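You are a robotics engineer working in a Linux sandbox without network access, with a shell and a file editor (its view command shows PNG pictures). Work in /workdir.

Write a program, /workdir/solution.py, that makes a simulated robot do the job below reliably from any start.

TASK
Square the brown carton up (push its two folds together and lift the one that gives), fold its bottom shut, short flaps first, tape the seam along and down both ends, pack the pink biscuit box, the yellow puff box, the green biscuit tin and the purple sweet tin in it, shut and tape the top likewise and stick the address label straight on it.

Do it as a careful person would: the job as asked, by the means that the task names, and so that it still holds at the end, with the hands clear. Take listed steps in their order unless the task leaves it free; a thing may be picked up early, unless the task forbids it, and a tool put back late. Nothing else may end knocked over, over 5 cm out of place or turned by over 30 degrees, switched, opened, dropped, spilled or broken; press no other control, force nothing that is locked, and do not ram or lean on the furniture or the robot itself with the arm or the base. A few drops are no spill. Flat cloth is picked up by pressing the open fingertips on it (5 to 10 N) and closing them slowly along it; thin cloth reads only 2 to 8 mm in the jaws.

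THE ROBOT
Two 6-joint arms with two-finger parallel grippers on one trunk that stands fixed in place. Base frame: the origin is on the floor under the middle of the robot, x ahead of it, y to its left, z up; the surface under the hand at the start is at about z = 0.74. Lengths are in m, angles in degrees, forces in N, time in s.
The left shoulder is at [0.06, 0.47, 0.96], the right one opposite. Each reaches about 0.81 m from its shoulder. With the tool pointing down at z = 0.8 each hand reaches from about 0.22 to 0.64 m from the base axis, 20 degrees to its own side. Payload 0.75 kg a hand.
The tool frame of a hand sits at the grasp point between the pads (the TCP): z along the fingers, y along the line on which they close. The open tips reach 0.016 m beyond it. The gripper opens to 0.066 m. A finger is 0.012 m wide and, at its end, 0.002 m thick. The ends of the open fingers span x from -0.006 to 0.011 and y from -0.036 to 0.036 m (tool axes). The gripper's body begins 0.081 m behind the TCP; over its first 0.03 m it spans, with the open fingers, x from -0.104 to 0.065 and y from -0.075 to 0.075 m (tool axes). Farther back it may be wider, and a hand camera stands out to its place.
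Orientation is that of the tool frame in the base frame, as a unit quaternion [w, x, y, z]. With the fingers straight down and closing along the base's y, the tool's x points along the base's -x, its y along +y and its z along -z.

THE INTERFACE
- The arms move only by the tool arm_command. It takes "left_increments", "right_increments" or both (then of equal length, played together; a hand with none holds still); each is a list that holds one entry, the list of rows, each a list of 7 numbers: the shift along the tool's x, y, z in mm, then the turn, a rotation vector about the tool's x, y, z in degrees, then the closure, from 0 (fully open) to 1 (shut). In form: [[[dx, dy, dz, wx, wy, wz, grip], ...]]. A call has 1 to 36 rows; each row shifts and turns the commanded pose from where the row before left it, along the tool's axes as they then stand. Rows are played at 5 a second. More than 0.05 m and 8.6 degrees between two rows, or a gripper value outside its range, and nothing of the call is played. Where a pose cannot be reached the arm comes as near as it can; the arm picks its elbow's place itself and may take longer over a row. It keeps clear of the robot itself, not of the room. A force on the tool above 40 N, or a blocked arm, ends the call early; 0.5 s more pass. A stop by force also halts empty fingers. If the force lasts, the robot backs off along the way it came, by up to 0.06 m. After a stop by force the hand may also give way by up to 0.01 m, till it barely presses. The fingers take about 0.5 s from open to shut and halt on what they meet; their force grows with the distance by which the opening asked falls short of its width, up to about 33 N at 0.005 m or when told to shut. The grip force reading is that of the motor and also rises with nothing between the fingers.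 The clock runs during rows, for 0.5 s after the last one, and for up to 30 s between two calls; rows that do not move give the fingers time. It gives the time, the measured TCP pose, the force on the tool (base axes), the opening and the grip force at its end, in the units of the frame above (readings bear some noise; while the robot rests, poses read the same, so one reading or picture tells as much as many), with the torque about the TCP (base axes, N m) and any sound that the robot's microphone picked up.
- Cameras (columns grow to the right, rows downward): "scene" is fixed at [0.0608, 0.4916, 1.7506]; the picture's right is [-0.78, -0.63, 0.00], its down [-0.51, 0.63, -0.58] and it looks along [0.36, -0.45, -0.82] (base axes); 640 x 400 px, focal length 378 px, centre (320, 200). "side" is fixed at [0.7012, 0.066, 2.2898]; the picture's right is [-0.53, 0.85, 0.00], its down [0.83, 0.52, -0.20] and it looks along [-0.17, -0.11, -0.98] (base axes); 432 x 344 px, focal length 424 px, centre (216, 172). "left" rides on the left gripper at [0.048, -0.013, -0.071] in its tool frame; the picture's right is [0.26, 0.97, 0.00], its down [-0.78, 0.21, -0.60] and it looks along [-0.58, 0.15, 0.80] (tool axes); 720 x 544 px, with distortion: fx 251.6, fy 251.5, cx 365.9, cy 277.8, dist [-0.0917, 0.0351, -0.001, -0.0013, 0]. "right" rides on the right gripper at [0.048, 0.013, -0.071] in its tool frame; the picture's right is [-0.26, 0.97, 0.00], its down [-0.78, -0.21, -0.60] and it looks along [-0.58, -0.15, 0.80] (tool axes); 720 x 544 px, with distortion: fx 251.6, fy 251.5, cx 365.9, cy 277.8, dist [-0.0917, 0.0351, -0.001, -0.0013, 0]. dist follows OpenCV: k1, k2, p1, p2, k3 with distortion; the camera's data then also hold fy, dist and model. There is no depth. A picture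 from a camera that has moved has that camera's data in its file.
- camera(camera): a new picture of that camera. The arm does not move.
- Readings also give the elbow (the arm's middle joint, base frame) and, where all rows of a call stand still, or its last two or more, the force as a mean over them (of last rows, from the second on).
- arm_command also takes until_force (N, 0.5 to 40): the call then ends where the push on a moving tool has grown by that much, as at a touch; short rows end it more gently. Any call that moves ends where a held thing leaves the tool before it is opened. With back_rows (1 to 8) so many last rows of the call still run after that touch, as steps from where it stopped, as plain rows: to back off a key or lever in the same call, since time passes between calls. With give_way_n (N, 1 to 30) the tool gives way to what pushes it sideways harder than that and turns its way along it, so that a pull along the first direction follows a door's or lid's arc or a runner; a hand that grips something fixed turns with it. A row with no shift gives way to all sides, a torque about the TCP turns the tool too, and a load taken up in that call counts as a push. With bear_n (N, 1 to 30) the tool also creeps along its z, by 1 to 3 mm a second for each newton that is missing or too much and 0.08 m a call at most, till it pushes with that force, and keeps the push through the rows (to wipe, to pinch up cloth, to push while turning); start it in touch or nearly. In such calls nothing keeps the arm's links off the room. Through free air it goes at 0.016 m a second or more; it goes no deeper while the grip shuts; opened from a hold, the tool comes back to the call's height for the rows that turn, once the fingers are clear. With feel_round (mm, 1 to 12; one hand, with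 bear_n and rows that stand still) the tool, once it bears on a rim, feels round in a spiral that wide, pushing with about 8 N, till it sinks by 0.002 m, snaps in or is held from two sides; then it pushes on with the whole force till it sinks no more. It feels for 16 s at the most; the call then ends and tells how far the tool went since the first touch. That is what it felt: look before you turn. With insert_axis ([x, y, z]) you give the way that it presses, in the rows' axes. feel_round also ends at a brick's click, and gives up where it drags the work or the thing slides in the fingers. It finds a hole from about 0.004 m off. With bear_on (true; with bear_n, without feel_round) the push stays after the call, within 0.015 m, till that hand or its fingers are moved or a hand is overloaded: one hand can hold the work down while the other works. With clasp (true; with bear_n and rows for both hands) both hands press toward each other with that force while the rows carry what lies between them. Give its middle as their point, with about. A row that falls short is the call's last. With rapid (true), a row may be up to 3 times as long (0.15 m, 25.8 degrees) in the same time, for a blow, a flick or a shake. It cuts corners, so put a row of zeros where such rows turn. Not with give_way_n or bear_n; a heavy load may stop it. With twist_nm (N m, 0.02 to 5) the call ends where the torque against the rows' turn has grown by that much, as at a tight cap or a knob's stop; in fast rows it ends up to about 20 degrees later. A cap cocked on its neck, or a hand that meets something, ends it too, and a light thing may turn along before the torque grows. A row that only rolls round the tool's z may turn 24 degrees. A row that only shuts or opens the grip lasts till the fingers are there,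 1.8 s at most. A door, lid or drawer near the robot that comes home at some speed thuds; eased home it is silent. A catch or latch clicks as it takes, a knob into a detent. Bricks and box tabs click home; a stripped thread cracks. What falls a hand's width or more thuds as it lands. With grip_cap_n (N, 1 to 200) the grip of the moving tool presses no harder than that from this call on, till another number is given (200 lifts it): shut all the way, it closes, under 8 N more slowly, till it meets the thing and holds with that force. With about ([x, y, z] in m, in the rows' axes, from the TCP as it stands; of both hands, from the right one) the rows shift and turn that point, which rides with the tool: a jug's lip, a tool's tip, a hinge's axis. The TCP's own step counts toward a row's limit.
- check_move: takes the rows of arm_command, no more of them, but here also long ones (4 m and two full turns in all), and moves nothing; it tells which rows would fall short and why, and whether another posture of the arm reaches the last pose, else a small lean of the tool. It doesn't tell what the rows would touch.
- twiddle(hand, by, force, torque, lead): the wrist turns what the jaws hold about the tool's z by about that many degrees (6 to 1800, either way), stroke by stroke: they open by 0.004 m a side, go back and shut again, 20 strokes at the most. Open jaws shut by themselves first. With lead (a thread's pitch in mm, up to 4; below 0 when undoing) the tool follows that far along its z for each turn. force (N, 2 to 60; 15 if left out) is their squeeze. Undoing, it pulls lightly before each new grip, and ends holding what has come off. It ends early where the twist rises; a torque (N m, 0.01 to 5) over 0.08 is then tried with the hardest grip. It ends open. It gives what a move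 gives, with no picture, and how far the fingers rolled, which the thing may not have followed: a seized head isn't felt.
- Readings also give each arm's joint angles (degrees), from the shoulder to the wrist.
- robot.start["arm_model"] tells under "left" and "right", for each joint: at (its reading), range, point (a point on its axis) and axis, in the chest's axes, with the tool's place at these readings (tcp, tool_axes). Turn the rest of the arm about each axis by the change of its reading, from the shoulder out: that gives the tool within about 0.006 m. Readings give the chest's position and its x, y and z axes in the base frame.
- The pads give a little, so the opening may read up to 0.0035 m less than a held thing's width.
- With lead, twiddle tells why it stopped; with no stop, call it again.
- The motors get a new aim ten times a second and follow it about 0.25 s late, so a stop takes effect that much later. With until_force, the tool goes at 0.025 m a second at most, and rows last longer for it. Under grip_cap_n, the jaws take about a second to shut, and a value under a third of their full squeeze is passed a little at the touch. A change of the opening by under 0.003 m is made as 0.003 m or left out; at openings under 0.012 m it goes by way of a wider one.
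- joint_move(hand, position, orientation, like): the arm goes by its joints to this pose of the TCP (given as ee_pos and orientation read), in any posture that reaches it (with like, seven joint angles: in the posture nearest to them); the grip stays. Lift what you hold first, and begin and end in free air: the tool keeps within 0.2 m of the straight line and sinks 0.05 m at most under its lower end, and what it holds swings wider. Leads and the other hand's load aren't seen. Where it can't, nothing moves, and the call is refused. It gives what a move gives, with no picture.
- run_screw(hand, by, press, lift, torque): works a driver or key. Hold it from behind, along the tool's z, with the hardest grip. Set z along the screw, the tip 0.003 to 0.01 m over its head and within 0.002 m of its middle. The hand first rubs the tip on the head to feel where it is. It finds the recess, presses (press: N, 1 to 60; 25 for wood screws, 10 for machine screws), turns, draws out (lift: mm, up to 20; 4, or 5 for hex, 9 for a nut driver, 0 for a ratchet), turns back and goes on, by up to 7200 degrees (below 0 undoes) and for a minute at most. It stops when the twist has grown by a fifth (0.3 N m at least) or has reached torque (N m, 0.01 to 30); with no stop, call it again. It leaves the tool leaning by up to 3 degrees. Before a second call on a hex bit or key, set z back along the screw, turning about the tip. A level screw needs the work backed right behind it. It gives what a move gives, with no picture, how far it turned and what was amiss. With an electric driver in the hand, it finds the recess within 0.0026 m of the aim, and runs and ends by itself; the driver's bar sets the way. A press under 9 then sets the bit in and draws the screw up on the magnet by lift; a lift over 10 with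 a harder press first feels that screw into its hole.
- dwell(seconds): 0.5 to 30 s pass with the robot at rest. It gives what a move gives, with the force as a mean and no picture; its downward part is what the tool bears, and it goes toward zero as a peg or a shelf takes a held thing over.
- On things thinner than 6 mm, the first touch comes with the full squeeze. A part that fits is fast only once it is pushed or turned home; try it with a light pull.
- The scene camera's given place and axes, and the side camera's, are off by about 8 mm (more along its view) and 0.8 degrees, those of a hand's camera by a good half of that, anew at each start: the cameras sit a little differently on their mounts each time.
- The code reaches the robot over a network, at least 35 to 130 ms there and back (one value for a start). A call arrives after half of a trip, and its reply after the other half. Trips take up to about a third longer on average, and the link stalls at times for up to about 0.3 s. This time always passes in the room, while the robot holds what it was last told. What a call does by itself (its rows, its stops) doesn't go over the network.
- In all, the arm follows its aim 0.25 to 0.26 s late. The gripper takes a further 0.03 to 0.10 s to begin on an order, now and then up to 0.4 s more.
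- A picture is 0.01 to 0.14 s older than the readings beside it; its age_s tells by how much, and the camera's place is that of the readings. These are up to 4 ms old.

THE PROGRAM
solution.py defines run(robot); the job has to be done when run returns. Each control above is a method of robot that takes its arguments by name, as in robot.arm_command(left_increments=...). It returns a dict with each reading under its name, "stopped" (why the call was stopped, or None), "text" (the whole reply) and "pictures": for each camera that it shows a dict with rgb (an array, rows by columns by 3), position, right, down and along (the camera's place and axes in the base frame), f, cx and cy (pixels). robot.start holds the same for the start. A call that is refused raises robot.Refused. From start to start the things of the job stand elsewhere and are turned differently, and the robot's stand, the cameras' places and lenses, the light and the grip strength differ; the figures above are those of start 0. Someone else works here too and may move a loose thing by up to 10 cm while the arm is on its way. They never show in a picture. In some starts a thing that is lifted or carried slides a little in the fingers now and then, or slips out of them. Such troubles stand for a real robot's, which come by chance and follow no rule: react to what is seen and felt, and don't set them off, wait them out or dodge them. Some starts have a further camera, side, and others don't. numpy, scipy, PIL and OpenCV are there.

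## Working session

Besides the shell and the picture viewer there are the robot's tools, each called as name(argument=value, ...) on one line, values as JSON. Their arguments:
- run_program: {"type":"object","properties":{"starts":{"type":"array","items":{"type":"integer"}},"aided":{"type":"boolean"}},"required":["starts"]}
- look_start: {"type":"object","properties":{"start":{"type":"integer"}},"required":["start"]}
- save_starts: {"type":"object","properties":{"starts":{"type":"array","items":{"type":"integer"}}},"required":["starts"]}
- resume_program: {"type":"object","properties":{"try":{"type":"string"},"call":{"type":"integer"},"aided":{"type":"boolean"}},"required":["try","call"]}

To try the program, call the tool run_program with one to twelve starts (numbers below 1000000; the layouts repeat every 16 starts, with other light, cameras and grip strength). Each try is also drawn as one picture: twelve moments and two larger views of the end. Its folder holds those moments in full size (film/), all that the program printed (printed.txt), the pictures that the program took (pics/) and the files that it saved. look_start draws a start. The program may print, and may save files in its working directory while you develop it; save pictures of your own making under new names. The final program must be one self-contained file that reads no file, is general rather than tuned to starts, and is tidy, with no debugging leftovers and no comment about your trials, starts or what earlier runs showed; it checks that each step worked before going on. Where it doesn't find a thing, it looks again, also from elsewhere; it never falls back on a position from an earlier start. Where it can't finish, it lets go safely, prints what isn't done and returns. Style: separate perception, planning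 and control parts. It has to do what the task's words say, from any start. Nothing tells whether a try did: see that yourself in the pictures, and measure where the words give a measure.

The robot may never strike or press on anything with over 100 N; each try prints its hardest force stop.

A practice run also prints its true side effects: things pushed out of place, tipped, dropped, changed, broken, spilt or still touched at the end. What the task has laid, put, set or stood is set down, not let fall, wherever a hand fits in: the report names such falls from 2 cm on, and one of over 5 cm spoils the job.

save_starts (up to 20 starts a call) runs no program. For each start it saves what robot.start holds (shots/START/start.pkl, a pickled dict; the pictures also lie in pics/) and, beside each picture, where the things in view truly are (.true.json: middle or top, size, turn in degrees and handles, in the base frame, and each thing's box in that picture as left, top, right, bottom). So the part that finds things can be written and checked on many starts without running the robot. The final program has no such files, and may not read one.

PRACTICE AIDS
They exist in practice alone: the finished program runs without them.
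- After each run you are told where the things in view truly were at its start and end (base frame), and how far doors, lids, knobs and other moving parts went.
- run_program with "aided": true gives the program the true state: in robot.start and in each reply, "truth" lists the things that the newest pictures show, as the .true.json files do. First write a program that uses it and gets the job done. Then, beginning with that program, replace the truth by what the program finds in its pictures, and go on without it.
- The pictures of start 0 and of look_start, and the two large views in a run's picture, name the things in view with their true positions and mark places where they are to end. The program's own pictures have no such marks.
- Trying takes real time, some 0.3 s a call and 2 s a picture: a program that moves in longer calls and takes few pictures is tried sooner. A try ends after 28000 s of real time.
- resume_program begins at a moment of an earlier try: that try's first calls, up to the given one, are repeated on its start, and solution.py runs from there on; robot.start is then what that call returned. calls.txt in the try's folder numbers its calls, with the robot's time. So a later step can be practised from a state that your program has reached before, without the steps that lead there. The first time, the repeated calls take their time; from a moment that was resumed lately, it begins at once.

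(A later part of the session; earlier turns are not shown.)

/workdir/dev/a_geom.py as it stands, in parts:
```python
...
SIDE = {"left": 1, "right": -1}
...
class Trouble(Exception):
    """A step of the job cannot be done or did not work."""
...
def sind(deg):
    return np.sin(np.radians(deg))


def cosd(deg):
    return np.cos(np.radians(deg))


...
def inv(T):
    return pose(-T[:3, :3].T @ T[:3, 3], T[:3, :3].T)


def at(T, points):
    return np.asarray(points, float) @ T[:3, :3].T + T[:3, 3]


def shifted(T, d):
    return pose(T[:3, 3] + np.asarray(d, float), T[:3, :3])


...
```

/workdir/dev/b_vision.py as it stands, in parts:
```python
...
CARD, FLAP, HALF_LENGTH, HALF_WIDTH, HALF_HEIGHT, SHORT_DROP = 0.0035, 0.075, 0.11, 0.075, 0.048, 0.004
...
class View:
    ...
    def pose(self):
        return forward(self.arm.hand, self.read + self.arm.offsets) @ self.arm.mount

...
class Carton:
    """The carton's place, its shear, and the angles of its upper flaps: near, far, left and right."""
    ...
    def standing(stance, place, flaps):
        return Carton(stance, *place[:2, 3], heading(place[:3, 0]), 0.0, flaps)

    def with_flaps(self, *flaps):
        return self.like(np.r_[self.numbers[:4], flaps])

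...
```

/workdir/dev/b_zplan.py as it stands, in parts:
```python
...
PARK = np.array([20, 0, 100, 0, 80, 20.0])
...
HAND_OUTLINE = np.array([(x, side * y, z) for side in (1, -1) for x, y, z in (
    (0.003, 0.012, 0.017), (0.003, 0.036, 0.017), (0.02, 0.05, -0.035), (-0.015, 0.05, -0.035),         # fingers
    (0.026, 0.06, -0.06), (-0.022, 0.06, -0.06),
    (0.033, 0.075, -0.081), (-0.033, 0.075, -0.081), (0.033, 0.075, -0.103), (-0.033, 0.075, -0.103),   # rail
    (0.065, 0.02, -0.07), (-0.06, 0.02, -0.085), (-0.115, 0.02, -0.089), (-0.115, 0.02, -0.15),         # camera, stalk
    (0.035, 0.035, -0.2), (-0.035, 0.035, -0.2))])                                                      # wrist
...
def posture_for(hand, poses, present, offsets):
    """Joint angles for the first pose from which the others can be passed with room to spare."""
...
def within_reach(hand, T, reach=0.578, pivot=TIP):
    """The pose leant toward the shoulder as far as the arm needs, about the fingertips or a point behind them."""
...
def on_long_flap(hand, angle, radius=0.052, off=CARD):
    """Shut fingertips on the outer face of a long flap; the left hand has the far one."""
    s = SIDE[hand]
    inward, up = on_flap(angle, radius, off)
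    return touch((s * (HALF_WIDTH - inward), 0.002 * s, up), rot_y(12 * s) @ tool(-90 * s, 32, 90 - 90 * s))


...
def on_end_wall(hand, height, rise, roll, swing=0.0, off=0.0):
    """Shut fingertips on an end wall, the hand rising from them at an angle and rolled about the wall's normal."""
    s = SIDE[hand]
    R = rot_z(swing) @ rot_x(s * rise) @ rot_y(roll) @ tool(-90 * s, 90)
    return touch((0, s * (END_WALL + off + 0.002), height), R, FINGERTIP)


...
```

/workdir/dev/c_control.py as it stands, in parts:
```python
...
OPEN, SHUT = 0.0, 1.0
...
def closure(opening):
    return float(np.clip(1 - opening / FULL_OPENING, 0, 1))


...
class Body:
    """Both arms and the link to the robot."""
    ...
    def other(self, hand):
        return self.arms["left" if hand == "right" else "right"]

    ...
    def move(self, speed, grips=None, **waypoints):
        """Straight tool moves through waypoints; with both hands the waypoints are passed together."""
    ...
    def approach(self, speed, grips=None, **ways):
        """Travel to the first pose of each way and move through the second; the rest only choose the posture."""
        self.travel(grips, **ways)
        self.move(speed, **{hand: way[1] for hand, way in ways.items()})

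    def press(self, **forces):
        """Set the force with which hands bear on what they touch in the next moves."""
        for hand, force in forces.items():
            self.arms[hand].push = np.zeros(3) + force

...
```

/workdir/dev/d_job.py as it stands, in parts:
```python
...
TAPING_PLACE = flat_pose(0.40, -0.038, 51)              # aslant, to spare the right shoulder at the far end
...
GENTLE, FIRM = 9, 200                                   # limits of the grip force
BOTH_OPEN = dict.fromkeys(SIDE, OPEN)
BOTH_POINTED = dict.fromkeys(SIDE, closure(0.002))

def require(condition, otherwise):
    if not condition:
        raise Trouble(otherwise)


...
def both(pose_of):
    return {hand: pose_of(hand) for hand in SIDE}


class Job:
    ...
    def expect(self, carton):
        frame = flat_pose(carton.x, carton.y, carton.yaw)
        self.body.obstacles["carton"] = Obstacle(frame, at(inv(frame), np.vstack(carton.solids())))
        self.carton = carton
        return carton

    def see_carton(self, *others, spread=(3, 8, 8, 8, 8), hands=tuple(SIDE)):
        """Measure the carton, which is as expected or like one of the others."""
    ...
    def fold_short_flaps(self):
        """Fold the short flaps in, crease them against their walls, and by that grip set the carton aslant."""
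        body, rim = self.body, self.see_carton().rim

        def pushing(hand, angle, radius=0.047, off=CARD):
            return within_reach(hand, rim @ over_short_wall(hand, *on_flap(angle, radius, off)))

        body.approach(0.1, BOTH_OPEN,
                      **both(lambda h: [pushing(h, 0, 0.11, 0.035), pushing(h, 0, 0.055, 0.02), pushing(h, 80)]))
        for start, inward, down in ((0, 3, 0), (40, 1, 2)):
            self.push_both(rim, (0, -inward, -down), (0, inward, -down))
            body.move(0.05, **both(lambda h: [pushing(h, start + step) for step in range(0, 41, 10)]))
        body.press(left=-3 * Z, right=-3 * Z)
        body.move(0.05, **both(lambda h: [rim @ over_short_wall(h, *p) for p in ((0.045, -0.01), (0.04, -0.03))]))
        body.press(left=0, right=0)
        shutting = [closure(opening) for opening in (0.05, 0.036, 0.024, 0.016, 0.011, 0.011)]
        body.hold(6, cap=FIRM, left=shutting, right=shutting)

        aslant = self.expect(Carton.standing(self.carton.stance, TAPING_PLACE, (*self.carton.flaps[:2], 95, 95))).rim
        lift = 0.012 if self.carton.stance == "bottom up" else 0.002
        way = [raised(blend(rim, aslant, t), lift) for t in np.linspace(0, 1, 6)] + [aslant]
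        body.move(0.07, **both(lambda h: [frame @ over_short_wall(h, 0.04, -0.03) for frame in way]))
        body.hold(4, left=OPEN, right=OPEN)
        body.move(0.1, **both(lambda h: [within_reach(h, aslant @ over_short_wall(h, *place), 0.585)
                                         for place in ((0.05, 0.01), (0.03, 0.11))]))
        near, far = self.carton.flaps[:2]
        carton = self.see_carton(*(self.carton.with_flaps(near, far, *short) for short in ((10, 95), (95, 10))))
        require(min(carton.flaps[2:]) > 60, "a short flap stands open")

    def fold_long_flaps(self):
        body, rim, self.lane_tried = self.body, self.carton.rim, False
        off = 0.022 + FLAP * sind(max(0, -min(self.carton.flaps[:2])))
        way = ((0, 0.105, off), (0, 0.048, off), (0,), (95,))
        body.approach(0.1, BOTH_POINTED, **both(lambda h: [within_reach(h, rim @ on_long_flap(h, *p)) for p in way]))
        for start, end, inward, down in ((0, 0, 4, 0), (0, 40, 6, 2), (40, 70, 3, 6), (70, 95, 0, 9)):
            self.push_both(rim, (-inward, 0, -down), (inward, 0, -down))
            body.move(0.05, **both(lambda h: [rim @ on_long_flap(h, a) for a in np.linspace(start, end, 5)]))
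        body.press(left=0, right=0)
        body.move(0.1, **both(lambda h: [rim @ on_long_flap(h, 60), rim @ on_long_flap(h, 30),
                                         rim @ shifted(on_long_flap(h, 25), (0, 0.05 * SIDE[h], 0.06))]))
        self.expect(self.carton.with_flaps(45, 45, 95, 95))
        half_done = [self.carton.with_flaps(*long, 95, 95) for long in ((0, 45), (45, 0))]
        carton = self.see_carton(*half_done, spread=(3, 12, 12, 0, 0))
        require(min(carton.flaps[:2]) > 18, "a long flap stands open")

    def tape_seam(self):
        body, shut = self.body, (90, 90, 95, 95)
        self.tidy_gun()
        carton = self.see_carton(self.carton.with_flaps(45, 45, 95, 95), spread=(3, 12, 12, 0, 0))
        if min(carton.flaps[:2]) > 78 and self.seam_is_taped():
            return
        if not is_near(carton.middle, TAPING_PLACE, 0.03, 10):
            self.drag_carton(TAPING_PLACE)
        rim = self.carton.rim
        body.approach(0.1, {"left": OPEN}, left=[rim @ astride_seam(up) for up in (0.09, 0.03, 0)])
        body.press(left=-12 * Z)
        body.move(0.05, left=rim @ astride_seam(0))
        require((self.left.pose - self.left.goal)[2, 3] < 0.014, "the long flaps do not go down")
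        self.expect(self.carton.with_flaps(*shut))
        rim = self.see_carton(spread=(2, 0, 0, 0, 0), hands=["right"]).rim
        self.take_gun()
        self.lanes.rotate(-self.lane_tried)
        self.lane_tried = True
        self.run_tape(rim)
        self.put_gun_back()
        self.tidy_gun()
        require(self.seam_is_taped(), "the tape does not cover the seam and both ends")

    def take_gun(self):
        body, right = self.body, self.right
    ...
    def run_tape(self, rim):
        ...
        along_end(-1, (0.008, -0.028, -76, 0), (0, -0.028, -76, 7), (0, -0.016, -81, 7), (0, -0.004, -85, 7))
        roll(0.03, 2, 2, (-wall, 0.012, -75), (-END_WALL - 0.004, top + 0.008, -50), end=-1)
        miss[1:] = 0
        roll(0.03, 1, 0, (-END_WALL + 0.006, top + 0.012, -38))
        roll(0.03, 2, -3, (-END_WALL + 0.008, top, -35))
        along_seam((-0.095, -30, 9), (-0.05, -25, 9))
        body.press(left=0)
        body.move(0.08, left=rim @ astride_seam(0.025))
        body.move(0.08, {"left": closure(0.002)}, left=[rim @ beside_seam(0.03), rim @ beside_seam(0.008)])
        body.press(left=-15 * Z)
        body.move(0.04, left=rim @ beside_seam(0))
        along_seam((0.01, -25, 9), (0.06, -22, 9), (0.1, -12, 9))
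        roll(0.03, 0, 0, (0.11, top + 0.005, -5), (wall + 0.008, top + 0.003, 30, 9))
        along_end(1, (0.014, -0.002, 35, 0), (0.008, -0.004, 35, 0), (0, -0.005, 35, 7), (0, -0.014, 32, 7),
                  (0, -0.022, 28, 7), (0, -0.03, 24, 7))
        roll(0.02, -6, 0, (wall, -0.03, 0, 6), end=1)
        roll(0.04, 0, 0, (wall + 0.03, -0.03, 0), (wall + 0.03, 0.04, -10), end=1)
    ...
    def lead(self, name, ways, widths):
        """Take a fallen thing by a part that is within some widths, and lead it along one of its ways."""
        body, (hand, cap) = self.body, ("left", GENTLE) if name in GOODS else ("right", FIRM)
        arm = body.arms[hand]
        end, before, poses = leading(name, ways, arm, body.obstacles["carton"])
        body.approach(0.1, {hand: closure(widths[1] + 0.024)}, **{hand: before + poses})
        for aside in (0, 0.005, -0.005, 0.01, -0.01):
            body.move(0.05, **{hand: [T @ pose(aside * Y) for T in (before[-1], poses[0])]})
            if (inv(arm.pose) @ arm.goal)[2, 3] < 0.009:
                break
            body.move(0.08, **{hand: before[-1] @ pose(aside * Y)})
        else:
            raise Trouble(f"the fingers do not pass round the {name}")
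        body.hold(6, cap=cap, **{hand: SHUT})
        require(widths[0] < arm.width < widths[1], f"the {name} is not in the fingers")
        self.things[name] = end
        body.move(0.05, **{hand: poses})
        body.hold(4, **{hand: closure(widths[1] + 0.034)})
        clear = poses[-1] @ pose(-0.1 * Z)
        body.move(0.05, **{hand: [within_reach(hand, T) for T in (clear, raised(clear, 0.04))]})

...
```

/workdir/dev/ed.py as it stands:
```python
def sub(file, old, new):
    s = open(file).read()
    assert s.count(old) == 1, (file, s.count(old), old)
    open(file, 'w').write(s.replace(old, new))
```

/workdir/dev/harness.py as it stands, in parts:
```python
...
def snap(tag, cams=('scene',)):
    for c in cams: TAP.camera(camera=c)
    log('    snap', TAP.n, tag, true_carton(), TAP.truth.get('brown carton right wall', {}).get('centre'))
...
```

```bash
cd /workdir/dev; sed -n 208,262p b_vision.py | grep -n "flaps\|SIDE" ; PYTHONPATH=. python3 - <<'E'
from ed import sub
src=open('d_job.py').read()
a=src.index("    def fold_long_flaps(self):"); b=src.index("    def tape_seam(self):")
new='''    def fold_long_flaps(self):
        body, self.lane_tried = self.body, False
        carton = self.see_carton(*(self.carton.with_flaps(*long, *self.carton.flaps[2:]) for long in HALF_FOLDED))
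        rim = carton.rim
        if min(carton.flaps[2:]) < 86:
            self.tuck_in("right" if carton.flaps[2] < carton.flaps[3] else "left")
        else:
            self.start_long_flaps(*SIDE)
        self.push_long_flaps(SIDE, (40, 70, 3, 6), (70, 95, 0, 9))
        body.press(left=0, right=0)
        body.move(0.1, **both(lambda h: [rim @ on_long_flap(h, 60), rim @ on_long_flap(h, 30),
                                         rim @ shifted(on_long_flap(h, 25), (0, 0.05 * SIDE[h], 0.06))]))
        self.expect(self.carton.with_flaps(45, 45, 95, 95))
        half_done = [self.carton.with_flaps(*long, 95, 95) for long in HALF_FOLDED]
        require(min(self.see_carton(*half_done, spread=(3, 12, 12, 0, 0)).flaps[:2]) > 18, "a long flap stands open")

    def start_long_flaps(self, *hands):
        off = 0.022 + FLAP * sind(max(0, -min(self.carton.flaps[:2])))
        way = ((0, 0.105, off), (0, 0.048, off), (0,), (95,))
        self.body.approach(0.1, dict.fromkeys(hands, POINTED),
                           **{h: [within_reach(h, self.carton.rim @ on_long_flap(h, *p)) for p in way] for h in hands})
        self.push_long_flaps(hands, (0, 0, 4, 0), (0, 40, 6, 2))

    def push_long_flaps(self, hands, *stages):
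        body, rim = self.body, self.carton.rim
        for start, end, inward, down in stages:
            body.press(**{h: rim[:3, :3] @ (-SIDE[h] * inward, 0, -down) for h in hands})
            body.move(0.05, **{h: [rim @ on_long_flap(h, a) for a in np.linspace(start, end, 5)] for h in hands})

    def tuck_in(self, hand):
        """A short flap that sticks up would block the long ones: hold it down till the first is bent over it."""
        body, carton = self.body, self.carton
        above, near, down = (within_reach(hand, carton.rim @ on_end_wall(hand, up, 30, 90, -0.7 * carton.yaw, -0.03),
                                          0.583) for up in (0.1, 0.03, -0.015))
        body.approach(0.08, {hand: POINTED}, **{hand: [above, near, down]})
        body.press(**{hand: -10 * Z})
        body.move(0.04, **{hand: down})
        self.start_long_flaps(body.other(hand).hand)
        body.press(**{hand: 0})
        body.move(0.08, **{hand: above})
        self.start_long_flaps(hand)

'''
open('d_job.py','w').write(src[:a]+new+src[b:])
sub('d_job.py','''BOTH_OPEN = dict.fromkeys(SIDE, OPEN)
BOTH_POINTED = dict.fromkeys(SIDE, closure(0.002))''','''HALF_FOLDED = ((0, 45), (45, 0))                        # long flaps of which only one has been bent
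POINTED = closure(0.002)
BOTH_OPEN, BOTH_POINTED = dict.fromkeys(SIDE, OPEN), dict.fromkeys(SIDE, POINTED)''')
sub('d_job.py','{"left": closure(0.002)}','{"left": POINTED}')
sub('d_job.py','''        near, far = self.carton.flaps[:2]
        carton = self.see_carton(*(self.carton.with_flaps(near, far, *short) for short in ((10, 95), (95, 10))))
        require(min(carton.flaps[2:]) > 60, "a short flap stands open")''','''        half_done = [self.carton.with_flaps(*self.carton.flaps[:2], *short)
                     for angle in (10, 70) for short in ((angle, 95), (95, angle))]
        require(min(self.see_carton(*half_done).flaps[2:]) > 50, "a short flap stands open")''')
sub('d_job.py','''        for aside in (0, 0.005, -0.005, 0.01, -0.01):
            body.move(0.05, **{hand: [T @ pose(aside * Y) for T in (before[-1], poses[0])]})
            if (inv(arm.pose) @ arm.goal)[2, 3] < 0.009:
                break
            body.move(0.08, **{hand: before[-1] @ pose(aside * Y)})
        else:
            raise Trouble(f"the fingers do not pass round the {name}")
''','''        for aside in (0, 0.005, -0.005, 0.01, -0.01):
            body.move(0.05, **{hand: [T @ pose(aside * Y) for T in (before[-1], poses[0])]})
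            if (inv(arm.pose) @ arm.goal)[2, 3] < 0.009:
                break
            body.move(0.08, **{hand: before[-1] @ pose(aside * Y)})
        else:       # the fingers stop short everywhere, so they may be standing on what the thing lies on
            body.move(0.05, **{hand: [before[-1], poses[0] @ pose(-0.005 * Z)]})
''')
E
sed -n 208,250p b_vision.py; cat /workdir/dev/drop
```

```text
2:    """The carton's place, its shear, and the angles of its upper flaps: near, far, left and right."""
4:    def __init__(self, stance, x, y, yaw, shear, flaps=(0, 0, 0, 0)):
6:        self.flaps = np.array(flaps, float)
14:    def standing(stance, place, flaps):
15:        return Carton(stance, *place[:2, 3], heading(place[:3, 0]), 0.0, flaps)
17:    def with_flaps(self, *flaps):
18:        return self.like(np.r_[self.numbers[:4], flaps])
22:        return np.r_[self.x, self.y, self.yaw, self.shear, self.flaps]
42:        """Frame in the middle of the upper opening, level with the hinges of the long flaps."""
54:        for end, angles in ((1, self.flaps[:, None]), (-1, np.full((4, 1), 90.0 * (self.stance == "upright")))):
class Carton:
    """The carton's place, its shear, and the angles of its upper flaps: near, far, left and right."""

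    def __init__(self, stance, x, y, yaw, shear, flaps=(0, 0, 0, 0)):
        self.stance, self.x, self.y, self.yaw, self.shear = stance, x, y, yaw, shear
        self.flaps = np.array(flaps, float)

    @staticmethod
    def lying_on(base, shear):
        x, y, _ = at(base, -HALF_WIDTH * sind(shear) * Y)
        return Carton("lying", x, y, heading(base[:3, 0]), shear)

    @staticmethod
    def standing(stance, place, flaps):
        return Carton(stance, *place[:2, 3], heading(place[:3, 0]), 0.0, flaps)

    def with_flaps(self, *flaps):
        return self.like(np.r_[self.numbers[:4], flaps])

    @property
    def numbers(self):
        return np.r_[self.x, self.y, self.yaw, self.shear, self.flaps]

    def like(self, numbers):
        return Carton(self.stance, *numbers[:4], numbers[4:8])

    @property
    def middle(self):
        """Frame in the middle of the walls: y along the long ones, z toward the upper opening."""
        if self.stance == "lying":
            return pose((self.x, self.y, TABLE + CARD + HALF_WIDTH * cosd(self.shear)), rot_z(self.yaw) @ rot_y(-90))
        legs = FLAP + 0.001 if self.stance == "bottom up" else 0.0025
        return flat_pose(self.x, self.y, self.yaw, TABLE + legs + HALF_HEIGHT)

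    @property
    def base(self):
        """Frame on the table, in the middle of the wall that the carton lies on."""
        return flat_pose(self.x, self.y, self.yaw) @ pose(HALF_WIDTH * sind(self.shear) * Y)

    @property
    def rim(self):
        """Frame in the middle of the upper opening, level with the hinges of the long flaps."""
        return self.middle @ pose(HALF_HEIGHT * Z)
#!/bin/bash
cd /workdir/dev; (echo "RESUME='/workdir/runs/$1/state_$2.pkl'; DROP_ROW=$3"; cat x12.py) > /tmp/x.py; ./mk /tmp/x.py
```

```bash
cd /workdir/dev; PYTHONPATH=. python3 - <<'E'
from ed import sub
sub('d_job.py','''self.tuck_in("right" if carton.flaps[2] < carton.flaps[3] else "left")''','''self.tuck_in("left" if carton.flaps[2] < carton.flaps[3] else "right")''')
sub('d_job.py','''        else:       # the fingers stop short everywhere, so they may be standing on what the thing lies on
            body.move(0.05, **{hand: [before[-1], poses[0] @ pose(-0.005 * Z)]})
''','''        else:       # stopped short everywhere, the fingers may be standing on what the thing lies on
            poses = [T @ pose(-0.01 * Z) for T in poses]
            body.move(0.05, **{hand: [before[-1], poses[0]]})
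''')
E
cat > /tmp/t1.py <<'E'
exec(open('/workdir/dev/dv.py').read())
c=Carton.standing('upright',TAPING_PLACE,(-33,-33,78,95)); rim=c.rim
for hand in SIDE:
  for rise,sw in ((30,-0.7),(30,-1),(30,-0.4),(20,-0.7)):
    P=[within_reach(hand, rim @ on_end_wall(hand, up, rise, 90, sw * c.yaw, -0.03),0.583) for up in (0.1,0.03,-0.015)]
    try: q=posture_for(hand,P,np.array(PARK,float),np.zeros(6)).round()
    except Exception as e: q=e
    T=inv(rim)@P[-1]; o='left' if hand=='right' else 'right'
    pts=at(T,HAND_OUTLINE); 
    G=[at(inv(rim)@within_reach(o,rim@on_long_flap(o,a)),HAND_OUTLINE) for a in (0,40)]
    print(hand,rise,sw,'dir',(-T[:3,2]).round(2),'x',T[:3,0].round(2),'q',q,'gap',[round(np.linalg.norm(pts[:,None]-g[None],axis=2).min(),3) for g in G])
E
python3 /tmp/t1.py; cat x12.py
```

```text
left 30 -0.7 dir [0.51 0.7  0.5 ] x [-0.81  0.58 -0.  ] q [ 50.  13. 117. 109.  22. -33.] gap [np.float64(0.09), np.float64(0.079)]
left 30 -1 dir [0.67 0.55 0.5 ] x [-0.63  0.78 -0.  ] q [ 44.  17. 110.  87.  39. -24.] gap [np.float64(0.091), np.float64(0.082)]
left 30 -0.4 dir [0.3  0.81 0.5 ] x [-0.94  0.35 -0.  ] q [ 58.  11. 120.  -5. -11.  95.] gap [np.float64(0.09), np.float64(0.077)]
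left 20 -0.7 dir [0.55 0.76 0.34] x [-0.81  0.58 -0.  ] q [ 49.  15. 122. 134.  34. -59.] gap [np.float64(0.093), np.float64(0.082)]
right 30 -0.7 dir [-0.51 -0.7   0.5 ] x [-0.81  0.58 -0.  ] q [ 23.  36.  78.  64.  72. -17.] gap [np.float64(0.092), np.float64(0.082)]
right 30 -1 dir [-0.67 -0.55  0.5 ] x [-0.63  0.78 -0.  ] q [ 25.  28.  93.  72.  55. -18.] gap [np.float64(0.093), np.float64(0.085)]
right 30 -0.4 dir [-0.3  -0.81  0.5 ] x [-0.94  0.35 -0.  ] q [ 23.  47.  58.  59.  89. -16.] gap [np.float64(0.092), np.float64(0.08)]
right 20 -0.7 dir [-0.55 -0.76  0.34] x [-0.81  0.58 -0.  ] q [ 21.  39.  80.  75.  75. -26.] gap [np.float64(0.096), np.float64(0.085)]
def EXPERIMENT(j):
    # open the fingers at a given row after the gun has been gripped, as a slip would
    send = Body.send; left = [None]
    def slipping(b, steps, options):
        if j.right.held is GUN_OUTLINE and 'right' in steps and left[0] != -1:
            if left[0] is None: left[0] = DROP_ROW
            n = len(steps['right'])
            if left[0] < n:
                k = max(1, left[0]); left[0] = -1
                send(b, {h: s[:k] for h, s in steps.items()}, options); status('DROP')
                a = j.right; a.held, a.load = NOTHING, NO_LOAD
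                b.hold(6, right=OPEN); raise Trouble('dropped')
            left[0] -= n
        return send(b, steps, options)
    Body.send = slipping
    try: j.take_gun(); j.lane_tried = True; j.run_tape(j.carton.rim); j.put_gun_back()
    except Trouble: j.let_go(False)
    snap('fallen', ('right',)); log(true_thing(GUN))
    for _ in range(3):
        try: j.tidy_gun(); break
        except Trouble: j.let_go(False)
    snap('end'); log(true_thing(GUN)); j.park()
```

```bash
cd /workdir/dev; cat > /tmp/t1.py <<'E'
exec(open('/workdir/dev/dv.py').read())
c=Carton.standing('upright',TAPING_PLACE,(-33,-33,78,95)); rim=c.rim
outer=(HAND_OUTLINE[:, 2] > -0.065) & (np.abs(HAND_OUTLINE[:, 1]) > 0.03)
shut=HAND_OUTLINE - 0.031 * np.outer(outer * np.sign(HAND_OUTLINE[:, 1]), Y)
def flap(s,a): return np.array([(s*(HALF_WIDTH-r*sind(a)),y,r*cosd(a)) for r in np.linspace(0,FLAP,16) for y in np.linspace(-.11,.11,45)])
for hand,s in SIDE.items():
  F=np.vstack([flap(s,-33),flap(s,0)]); Gf=np.vstack([flap(-s,a) for a in (-33,0,20,40)])
  for rise in (40,50):
   for roll in (90,270,0,180):
    for sw in (0,-15,-30):
      P=[within_reach(hand, rim @ on_end_wall(hand, up, rise, roll, sw, -0.03),0.583) for up in (0.1,0.03,-0.015)]
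      try: q=posture_for(hand,P,np.array(PARK,float),np.zeros(6)).round()
      except Exception as e: q=None
      T=inv(rim)@P[-1]; pts=at(T,shut)
      d=lambda A: round(1000*np.linalg.norm(pts[:,None]-A[None],axis=2).min())
      if q is not None: print(hand,rise,roll,sw,'dir',(-T[:3,2]).round(2),'q',q,'own',d(F),'other',d(Gf))
E
python3 /tmp/t1.py; grep -n "HAND_OUTLINE =" -B6 -A6 a_geom.py b_*.py | head -40
```

```text
left 40 90 0 dir [-0.    0.77  0.64] q [ 67.  13. 110. 116. -24.  -9.] own 43 other 16
left 40 90 -15 dir [0.2  0.74 0.64] q [ 61.  11. 113. 142.  -8. -48.] own 20 other 25
left 40 90 -30 dir [0.38 0.66 0.64] q [ 54.  11. 112.  56.  14.  25.] own 12 other 35
left 40 270 0 dir [0.   0.77 0.64] q [ 68.  13. 109. -64.  24.  -9.] own 32 other 16
left 40 270 -15 dir [0.2  0.74 0.64] q [ 62.  11. 113. -41.   9. -45.] own 11 other 25
left 40 270 -30 dir [0.38 0.66 0.64] q [  55.   11.  112. -124.  -13.   26.] own 6 other 34
left 40 0 0 dir [-0.    0.77  0.64] q [ 67.  13. 109. -63.  24.  80.] own 28 other 19
left 40 0 -15 dir [0.2  0.74 0.64] q [ 61.  11. 112. -38.   9.  42.] own 13 other 27
left 40 0 -30 dir [0.38 0.66 0.64] q [ 54.  11. 112.  54.  14. -63.] own 16 other 36
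left 40 180 0 dir [0.   0.77 0.64] q [ 68.  13. 110. -65.  24. -98.] own 31 other 19
left 40 180 -15 dir [0.2  0.74 0.64] q [ 61.  11. 113. 138.  -8.  46.] own 15 other 28
left 40 180 -30 dir [0.38 0.66 0.64] q [ 54.  11. 113.  58.  13. 113.] own 18 other 37
left 50 90 0 dir [-0.    0.64  0.77] q [ 65.  14. 102. 147. -31. -40.] own 29 other 7
left 50 90 -15 dir [0.17 0.62 0.77] q [ 60.  12. 104. -10.  24. 104.] own 8 other 15
left 50 90 -30 dir [0.32 0.56 0.77] q [ 55.  13. 104.  21.  26.  60.] own 5 other 23
left 50 270 0 dir [0.   0.64 0.77] q [ 66.  14. 101. -34.  32. -39.] own 20 other 6
left 50 270 -15 dir [0.17 0.62 0.77] q [ 61.  13. 104. -11.  24. -74.] own 4 other 14
left 50 270 -30 dir [0.32 0.56 0.77] q [  56.   13.  104.   20.   25. -118.] own 1 other 23
left 50 0 0 dir [-0.    0.64  0.77] q [ 66.  14. 101. -33.  32.  50.] own 14 other 7
left 50 0 -15 dir [0.17 0.62 0.77] q [ 61.  13. 104. -10.  24.  15.] own 10 other 15
left 50 0 -30 dir [0.32 0.56 0.77] q [ 55.  13. 103.  20.  26. -29.] own 11 other 24
left 50 180 0 dir [0.   0.64 0.77] q [  66.   14.  102.  -34.   31. -129.] own 16 other 8
left 50 180 -15 dir [0.17 0.62 0.77] q [  61.   12.  105.  -11.   23. -165.] own 9 other 15
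left 50 180 -30 dir [0.32 0.56 0.77] q [ 55.  13. 104.  21.  25. 150.] own 11 other 25
right 40 90 0 dir [-0.1  -0.74  0.66] q [ 26.  51.  44.  48.  96. -20.] own 22 other 18
right 40 90 -15 dir [-0.2  -0.74  0.64] q [ 26.  49.  48.  49.  93. -12.] own 11 other 25
right 40 90 -30 dir [-0.38 -0.66  0.64] q [ 26.  38.  68.  52.  76. -10.] own 6 other 34
right 40 270 0 dir [-0.08 -0.75  0.66] q [ 26.  51.  43.  48.  98. 161.] own 36 other 18
right 40 270 -15 dir [-0.2  -0.74  0.64] q [  26.   47.   51. -131.  -93.  -13.] own 20 other 25
right 40 270 -30 dir [-0.38 -0.66  0.64] q [  26.   37.   70. -128.  -76.  -10.] own 12 other 35
right 40 0 0 dir [-0.08 -0.75  0.66] q [  26.   51.   43.   48.   98. -109.] own 22 other 19
right 40 0 -15 dir [-0.2  -0.74  0.64] q [  26.   48.   50.   49.   93. -102.] own 13 other 27
right 40 0 -30 dir [-0.38 -0.66  0.64] q [  26.   37.   69.   52.   76. -100.] own 16 other 36
right 40 180 0 dir [-0.09 -0.75  0.66] q [26. 51. 44. 48. 97. 70.] own 25 other 20
right 40 180 -15 dir [-0.2  -0.74  0.64] q [26. 48. 50. 49. 93. 77.] own 15 other 28
right 40 180 -30 dir [-0.38 -0.66  0.64] q [25. 37. 70. 52. 76. 80.] own 18 other 37
right 50 90 0 dir [-0.06 -0.63  0.77] q [ 29.  48.  43.  39.  95. -18.] own 15 other 10
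right 50 90 -15 dir [-0.17 -0.62  0.77] q [29. 46. 47. 40. 92. -8.] own 4 other 14
right 50 90 -30 dir [-0.32 -0.56  0.77] q [28. 37. 65. 41. 76. -2.] own 1 other 23
right 50 270 0 dir [-0.03 -0.64  0.77] q [ 29.  48.  44.  39.  96. 162.] own 25 other 9
right 50 270 -15 dir [-0.17 -0.62  0.77] q [  28.   45.   50. -140.  -91.   -9.] own 8 other 15
right 50 270 -30 dir [-0.32 -0.56  0.77] q [  29.   36.   67. -139.  -76.   -2.] own 5 other 23
right 50 0 0 dir [-0.04 -0.63  0.77] q [  29.   48.   44.   39.   95. -108.] own 11 other 7
right 50 0 -15 dir [-0.17 -0.62  0.77] q [ 29.  46.  48.  40.  92. -98.] own 10 other 15
right 50 0 -30 dir [-0.32 -0.56  0.77] q [ 29.  36.  65.  41.  76. -92.] own 11 other 24
right 50 180 0 dir [-0.05 -0.63  0.77] q [29. 49. 43. 39. 95. 72.] own 12 other 8
right 50 180 -15 dir [-0.17 -0.62  0.77] q [28. 46. 49. 40. 92. 81.] own 9 other 15
right 50 180 -30 dir [-0.32 -0.56  0.77] q [28. 36. 66. 41. 76. 88.] own 11 other 25
b_zplan.py-4-# Planning: free routes
b_zplan.py-5-# ======================================================================
b_zplan.py-6-
b_zplan.py-7-PARK = np.array([20, 0, 100, 0, 80, 20.0])
b_zplan.py-8-LOW_THINGS = FEEDER_TOP
b_zplan.py-9-CLEARANCE = 0.025
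b_zplan.py:10:HAND_OUTLINE = np.array([(x, side * y, z) for side in (1, -1) for x, y, z in (
b_zplan.py-11-    (0.003, 0.012, 0.017), (0.003, 0.036, 0.017), (0.02, 0.05, -0.035), (-0.015, 0.05, -0.035),         # fingers
b_zplan.py-12-    (0.026, 0.06, -0.06), (-0.022, 0.06, -0.06),
b_zplan.py-13-    (0.033, 0.075, -0.081), (-0.033, 0.075, -0.081), (0.033, 0.075, -0.103), (-0.033, 0.075, -0.103),   # rail
b_zplan.py-14-    (0.065, 0.02, -0.07), (-0.06, 0.02, -0.085), (-0.115, 0.02, -0.089), (-0.115, 0.02, -0.15),         # camera, stalk
b_zplan.py-15-    (0.035, 0.035, -0.2), (-0.035, 0.035, -0.2))])                                                      # wrist
b_zplan.py-16-
```

```bash
cd /workdir/dev; PYTHONPATH=. python3 - <<'E'
from ed import sub
sub('d_job.py','''        body, carton = self.body, self.carton
        above, near, down = (within_reach(hand, carton.rim @ on_end_wall(hand, up, 30, 90, -0.7 * carton.yaw, -0.03),
                                          0.583) for up in (0.1, 0.03, -0.015))
''','''        body, rim = self.body, self.carton.rim
        above, near, down = (within_reach(hand, rim @ on_end_wall(hand, up, 36, 0, -5, -0.03), 0.583)
                             for up in (0.1, 0.03, -0.015))
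''')
E
cat > e_t151.py <<'E'
RESUME='/workdir/runs/127_start226/state_390.pkl'; WEAK='left'; WEAK_TO=0.036
FILM=('tuck_in','start_long_flaps','push_long_flaps')
def EXPERIMENT(j):
    hold = Body.hold
    def weak(b, rows=1, cap=None, **grips):
        if isinstance(grips.get(WEAK), list): grips[WEAK] = [min(g, closure(WEAK_TO)) for g in grips[WEAK]]
        return hold(b, rows, cap, **grips)
    Body.hold = weak
    j.fold_short_flaps(); Body.hold = hold
    j.fold_long_flaps(); snap('end')
E
./mk e_t151.py; cat /workdir/runs/127_start226/calls.txt | sed -n 386,394p
```

```text
386 625.9 s arm_command
387 627.7 s arm_command
388 628.8 s arm_command
389 630.2 s arm_command
390 633.0 s arm_command
391 635.4 s arm_command
392 637.8 s arm_command
393 638.5 s arm_command
394 638.6 s camera
```

resume_program(try="127_start226", call=390, aided=true)

```text
start 226: the program ran to its end; ended at 677 s after 33 calls; force stops 1, the hardest at 40 N; side effects: post carton back top is still touched; post carton front top is still touched; picture: runs/151_start226/film.png
truly, at the start (base frame, m): brown carton middle [0.45, 0.045, 0.742], turned -90.0 degrees; pink biscuit box middle [0.372, 0.39, 0.766], turned -90.0 degrees; brown carton inside top [0.407, 0.045, 0.818], turned -90.0 degrees; yellow puff box middle [0.468, 0.39, 0.766], turned -90.0 degrees; green biscuit tin middle [0.372, 0.282, 0.766], turned -90.0 degrees; purple sweet tin middle [0.468, 0.282, 0.766], turned -90.0 degrees; address label middle [0.654, -0.345, 0.815], turned -90.0 degrees; brown carton back bottom flap middle [0.363, -0.105, 0.751], turned to 0.0 degrees (shut 90.0, open 0.0); brown carton front bottom flap middle [0.363, 0.045, 0.742], turned to 0.0 degrees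 (shut 90.0, open 0.0); brown carton right bottom flap middle [0.367, -0.14, 0.744], turned to -0.0 degrees (shut 90.0, open 0.0); brown carton left bottom flap middle [0.367, 0.08, 0.748], turned to 0.0 degrees (shut 90.0, open 0.0); order board middle [0.42, 0.345, 0.744], turned -90.0 degrees; brown carton back wall middle [0.449, -0.105, 0.751], turned to 178.0 degrees (shut 90.0, open 0.0); brown carton right wall middle [0.449, -0.14, 0.744], turned to 2.0 degrees (shut 90.0, open 0.0); brown carton left wall middle [0.45, 0.08, 0.748], turned to 2.0 degrees (shut 90.0, open 0.0); brown carton back top flap middle [0.536, -0.105, 0.751], turned to 0.0 degrees (shut 90.0, open 0.0)
truly, at the end (base frame, m): brown carton middle [0.461, 0.031, 0.79], turned -39.0 degrees; pink biscuit box middle [0.442, -0.001, 0.765], turned -38.0 degrees; brown carton inside top [0.412, -0.028, 0.748], turned -39.0 degrees; yellow puff box middle [0.395, -0.056, 0.765], turned -39.0 degrees; green biscuit tin middle [0.44, -0.01, 0.802], turned -40.0 degrees; purple sweet tin middle [0.403, -0.057, 0.802], turned -39.0 degrees; address label middle [0.654, -0.345, 0.815], turned -90.0 degrees; brown carton back top flap middle [0.378, -0.081, 0.874], turned to 21.7 degrees (shut 90.0, open 0.0); brown carton front top flap middle [0.461, 0.03, 0.876], turned to 0.8 degrees (shut 90.0, open 0.0); brown carton right top flap middle [0.471, -0.079, 0.831], turned to 95.2 degrees (shut 90.0, open 0.0); brown carton back wall middle [0.369, -0.092, 0.79], turned to 92.5 degrees (shut 90.0, open 0.0); brown carton left top flap middle [0.358, 0.018, 0.843], turned to 76.4 degrees (shut 90.0, open 0.0); brown carton right wall middle [0.501, -0.102, 0.79], turned to 87.5 degrees (shut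 90.0, open 0.0); brown carton back bottom flap middle [0.393, -0.062, 0.742], turned to 90.3 degrees (shut 90.0, open 0.0); brown carton front bottom flap middle [0.437, 0.001, 0.742], turned to 90.3 degrees (shut 90.0, open 0.0); brown carton right bottom flap middle [0.471, -0.078, 0.746], turned to 90.0 degrees (shut 90.0, open 0.0)
truly, parts that move: brown carton back bottom flap turns from 90 (shut) to 0 (open) degrees: 0 at the start, -0.5 to 90.5 on the way, 90.3 at the end; brown carton front bottom flap turns from 90 (shut) to 0 (open) degrees: 0 at the start, -0.5 to 90.5 on the way, 90.3 at the end; brown carton right bottom flap turns from 90 (shut) to 0 (open) degrees: -0 at the start, -0.6 to 167.1 on the way, 90 at the end; brown carton left bottom flap turns from 90 (shut) to 0 (open) degrees: 0 at the start, 0 to 165.3 on the way, 90 at the end; brown carton back wall turns from 90 (shut) to 0 (open) degrees: 178 at the start, 45 to 178 on the way, 92.5 at the end; brown carton right wall turns from 90 (shut) to 0 (open) degrees: 2 at the start, 2 to 135 on the way, 87.5 at the end; brown carton left wall turns from 90 (shut) to 0 (open) degrees: 2 at the start, 2 to 135 on the way, 87.5 at the end; brown carton back top flap turns from 90 (shut) to 0 (open) degrees: 0 at the start, -69.9 to 21.7 on the way, 21.7 at the end
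EXC
```

```bash
cd /workdir/dev; cut -c1-260 /workdir/runs/151_start226/log.txt | head -50; grep -n "def find_carton" -A34 b_vision.py
```

```text
  > fold_short_flaps  call 390 t=633
    carton [394, 395] ('upright', [0.382, -0.025], [3, -3, -34, -30, -1, 5]) (188, 10, 100) 0.1s | mid [ 0.384 -0.02   0.79 ] yaw 4.0 tilt 90 bbf=90 btf=-33 bw=92 fbf~90 ftf=-32 lbf=90 ltf=-0 lw=88 rbf=90 rtf=0 rw=88 
      ! 401 650.5 stopped in row 6 (right hand): the held thing left the tool; the commanded pose is now the measured one
    carton [410, 411] ('upright', [0.401, -0.03], [48, 0, -32, -32, 94, 94]) (245, 11, 100) 0.8s | mid [ 0.402 -0.028  0.79 ] yaw 48.0 tilt 90 bbf=90 btf=-33 bw=92 fbf~90 ftf=-32 lbf=90 ltf=76 lw=88 rbf~90 rtf=95 rw=88 
  > fold_long_flaps  call 411 t=665
    carton [414, 415] ('upright', [0.401, -0.03], [48, 0, -32, -33, 93, 94]) (245, 6, 100) 0.3s | mid [ 0.402 -0.028  0.79 ] yaw 48.0 tilt 90 bbf=90 btf=-33 bw=92 fbf~90 ftf=-32 lbf=90 ltf=76 lw=88 rbf~90 rtf=95 rw=88 
  > start_long_flaps left call 415 t=668
    snap 417 start_long_flaps mid [ 0.402 -0.028  0.79 ] yaw 48.0 tilt 90 bbf=90 btf=-33 bw=92 fbf=90 ftf=-32 lbf~90 ltf=76 lw=88 rbf~90 rtf=95 rw=88  [0.485, -0.103, 0.79]
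    snap 419 start_long_flaps mid [ 0.402 -0.028  0.79 ] yaw 48.0 tilt 90 bbf=90 btf=-33 bw=92 fbf=90 ftf=-32 lbf~90 ltf=76 lw=88 rbf~90 rtf=95 rw=88  [0.485, -0.103, 0.79]
  > push_long_flaps  call 419 t=673
    snap 421 push_long_flaps mid [ 0.394 -0.04   0.79 ] yaw 50.0 tilt 90 bbf=90 btf=18 bw=92 fbf=90 ftf=1 lbf~90 ltf=76 lw=88 rbf~90 rtf=95 rw=88  [0.479, -0.111, 0.79]
      ! 422 677.1 stopped in row 4 (right hand): the force on the tool passed its limit at 40 N (the readings are from after the stop); the commanded pose is now the measured one
    snap 423 push_long_flaps mid [ 0.415 -0.03   0.79 ] yaw 51.0 tilt 90 bbf=90 btf=22 bw=92 fbf=90 ftf=1 lbf~90 ltf=76 lw~88 rbf=90 rtf=95 rw=88  [0.501, -0.102, 0.79]
  TROUBLE 423 stopped in row 4 (right hand): the force on the tool passed its limit at 40 N (the readings are from after the stop); the commanded pose is now the measured one [('push_long_flaps', 1822), ('move', 1427), ('play', 1373)]
    423  l p [0.465 0.046 0.906] err [0. 0. 0.] F [2.9, -1.0, 0.4] w 0.0012
    423  r p [ 0.383 -0.089  0.902] err [0. 0. 0.] F [-3.5, -3.7, 1.0] w 0.0
Traceback (most recent call last):
  File "solution.py", line 2384, in run
    if EXPERIMENT: EXPERIMENT(JOB)
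                   ~~~~~~~~~~^^^^^
  File "solution.py", line 2410, in EXPERIMENT
    j.fold_long_flaps(); snap('end')
    ~~~~~~~~~~~~~~~~~^^
  File "solution.py", line 2325, in g
    try: return f(s, *a, **k)
                ~^^^^^^^^^^^^
  File "solution.py", line 1802, in fold_long_flaps
    self.start_long_flaps(*SIDE)
    ~~~~~~~~~~~~~~~~~~~~~^^^^^^^
  File "solution.py", line 2325, in g
    try: return f(s, *a, **k)
                ~^^^^^^^^^^^^
  File "solution.py", line 1816, in start_long_flaps
    self.push_long_flaps(hands, (0, 0, 4, 0), (0, 40, 6, 2))
    ~~~~~~~~~~~~~~~~~~~~^^^^^^^^^^^^^^^^^^^^^^^^^^^^^^^^^^^^
  File "solution.py", line 2325, in g
    try: return f(s, *a, **k)
                ~^^^^^^^^^^^^
  File "solution.py", line 1822, in push_long_flaps
    body.move(0.05, **{h: [rim @ on_long_flap(h, a) for a in np.linspace(start, end, 5)] for h in hands})
    ~~~~~~~~~^^^^^^^^^^^^^^^^^^^^^^^^^^^^^^^^^^^^^^^^^^^^^^^^^^^^^^^^^^^^^^^^^^^^^^^^^^^^^^^^^^^^^^^^^^^^
  File "solution.py", line 1427, in move
    self.play(paths, grips)
    ~~~~~~~~~^^^^^^^^^^^^^^
  File "solution.py", line 1373, in play
    raise Trouble(stopped)
<run_path>.Trouble: stopped in row 4 (right hand): the force on the tool passed its limit at 40 N (the readings are from after the stop); the commanded pose is now the measured one

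end 423 677.1 mid [ 0.415 -0.03   0.79 ] yaw 51.0 tilt 90 bbf=90 btf=22 bw=92 fbf=90 ftf=1 lbf~90 ltf=76 lw~88 rbf=90 rtf=95 rw=88 
421:def find_carton(views, guesses, spread):
422-    """The carton as the first guess, or one that fits the views clearly better, adjusted within a spread; or None."""
423-    evidence, found = [brown(view) for view in views], []
424-    for guess in guesses:
425-        def shape(numbers):
426-            return guess.like(numbers).solids()
427-
428-        shifts = [np.r_[x, y, np.zeros(6)] for x in (0, -0.06, 0.06) for y in (0, -0.06, 0.06)]
429-        steps = np.r_[0.016, 0.016, 6, spread[0] / 2, np.zeros(4)]
430-        rough = best_overlap(views, evidence, shape, guess.numbers + np.array(shifts), steps)
431-        for start in (guess.numbers, rough):
432-            numbers, agree, clash = fit_outline(views, evidence, shape, start, np.r_[0.03, 0.03, 10, spread])
433-            found.append((agree - clash + 25 * (guess is guesses[0]), agree, clash, guess.like(numbers)))
434-    _, agree, clash, carton = max(found, key=lambda entry: entry[0])
435-    return carton if fits_well(agree, clash, 50 * len(views)) else None
436-
437-
438-def find_shape(view, colours, shape_at, rests, period, expected=None, telltale=None, leanings=()):
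439-    """The frame of a thing, or None.
440-
441-    The first of the colours is its own; the others may show on it too.
442-    Its rests are its frames at no shift and turn, the likeliest first; in the others it may rock a little.
443-    Its leanings are such frames from which it may be far off in height and tilt, as it lies propped on something.
444-    A telltale is a colour that only the first of its solids has.
445-    """
446-    own, *others = (colour(view) for colour in colours)
447-    evidence = np.max([own, *others], axis=0)
448-    marks = np.maximum(telltale(view), 0) if telltale else np.zeros_like(own)
449-    turns, found = range(-period // 2, period // 2, 15), []
450-    for rank, rest in enumerate([*rests, *leanings]):
451-        solids, propped = shape_at(rest), rank >= len(rests)
452-
453-        def moved(x, y, yaw, up=0, roll=0, pitch=0):
454-            return flat_pose(x, y, yaw, up) @ about(rest[:3, 3], rot_vec((roll, pitch, 0)))
455-
```

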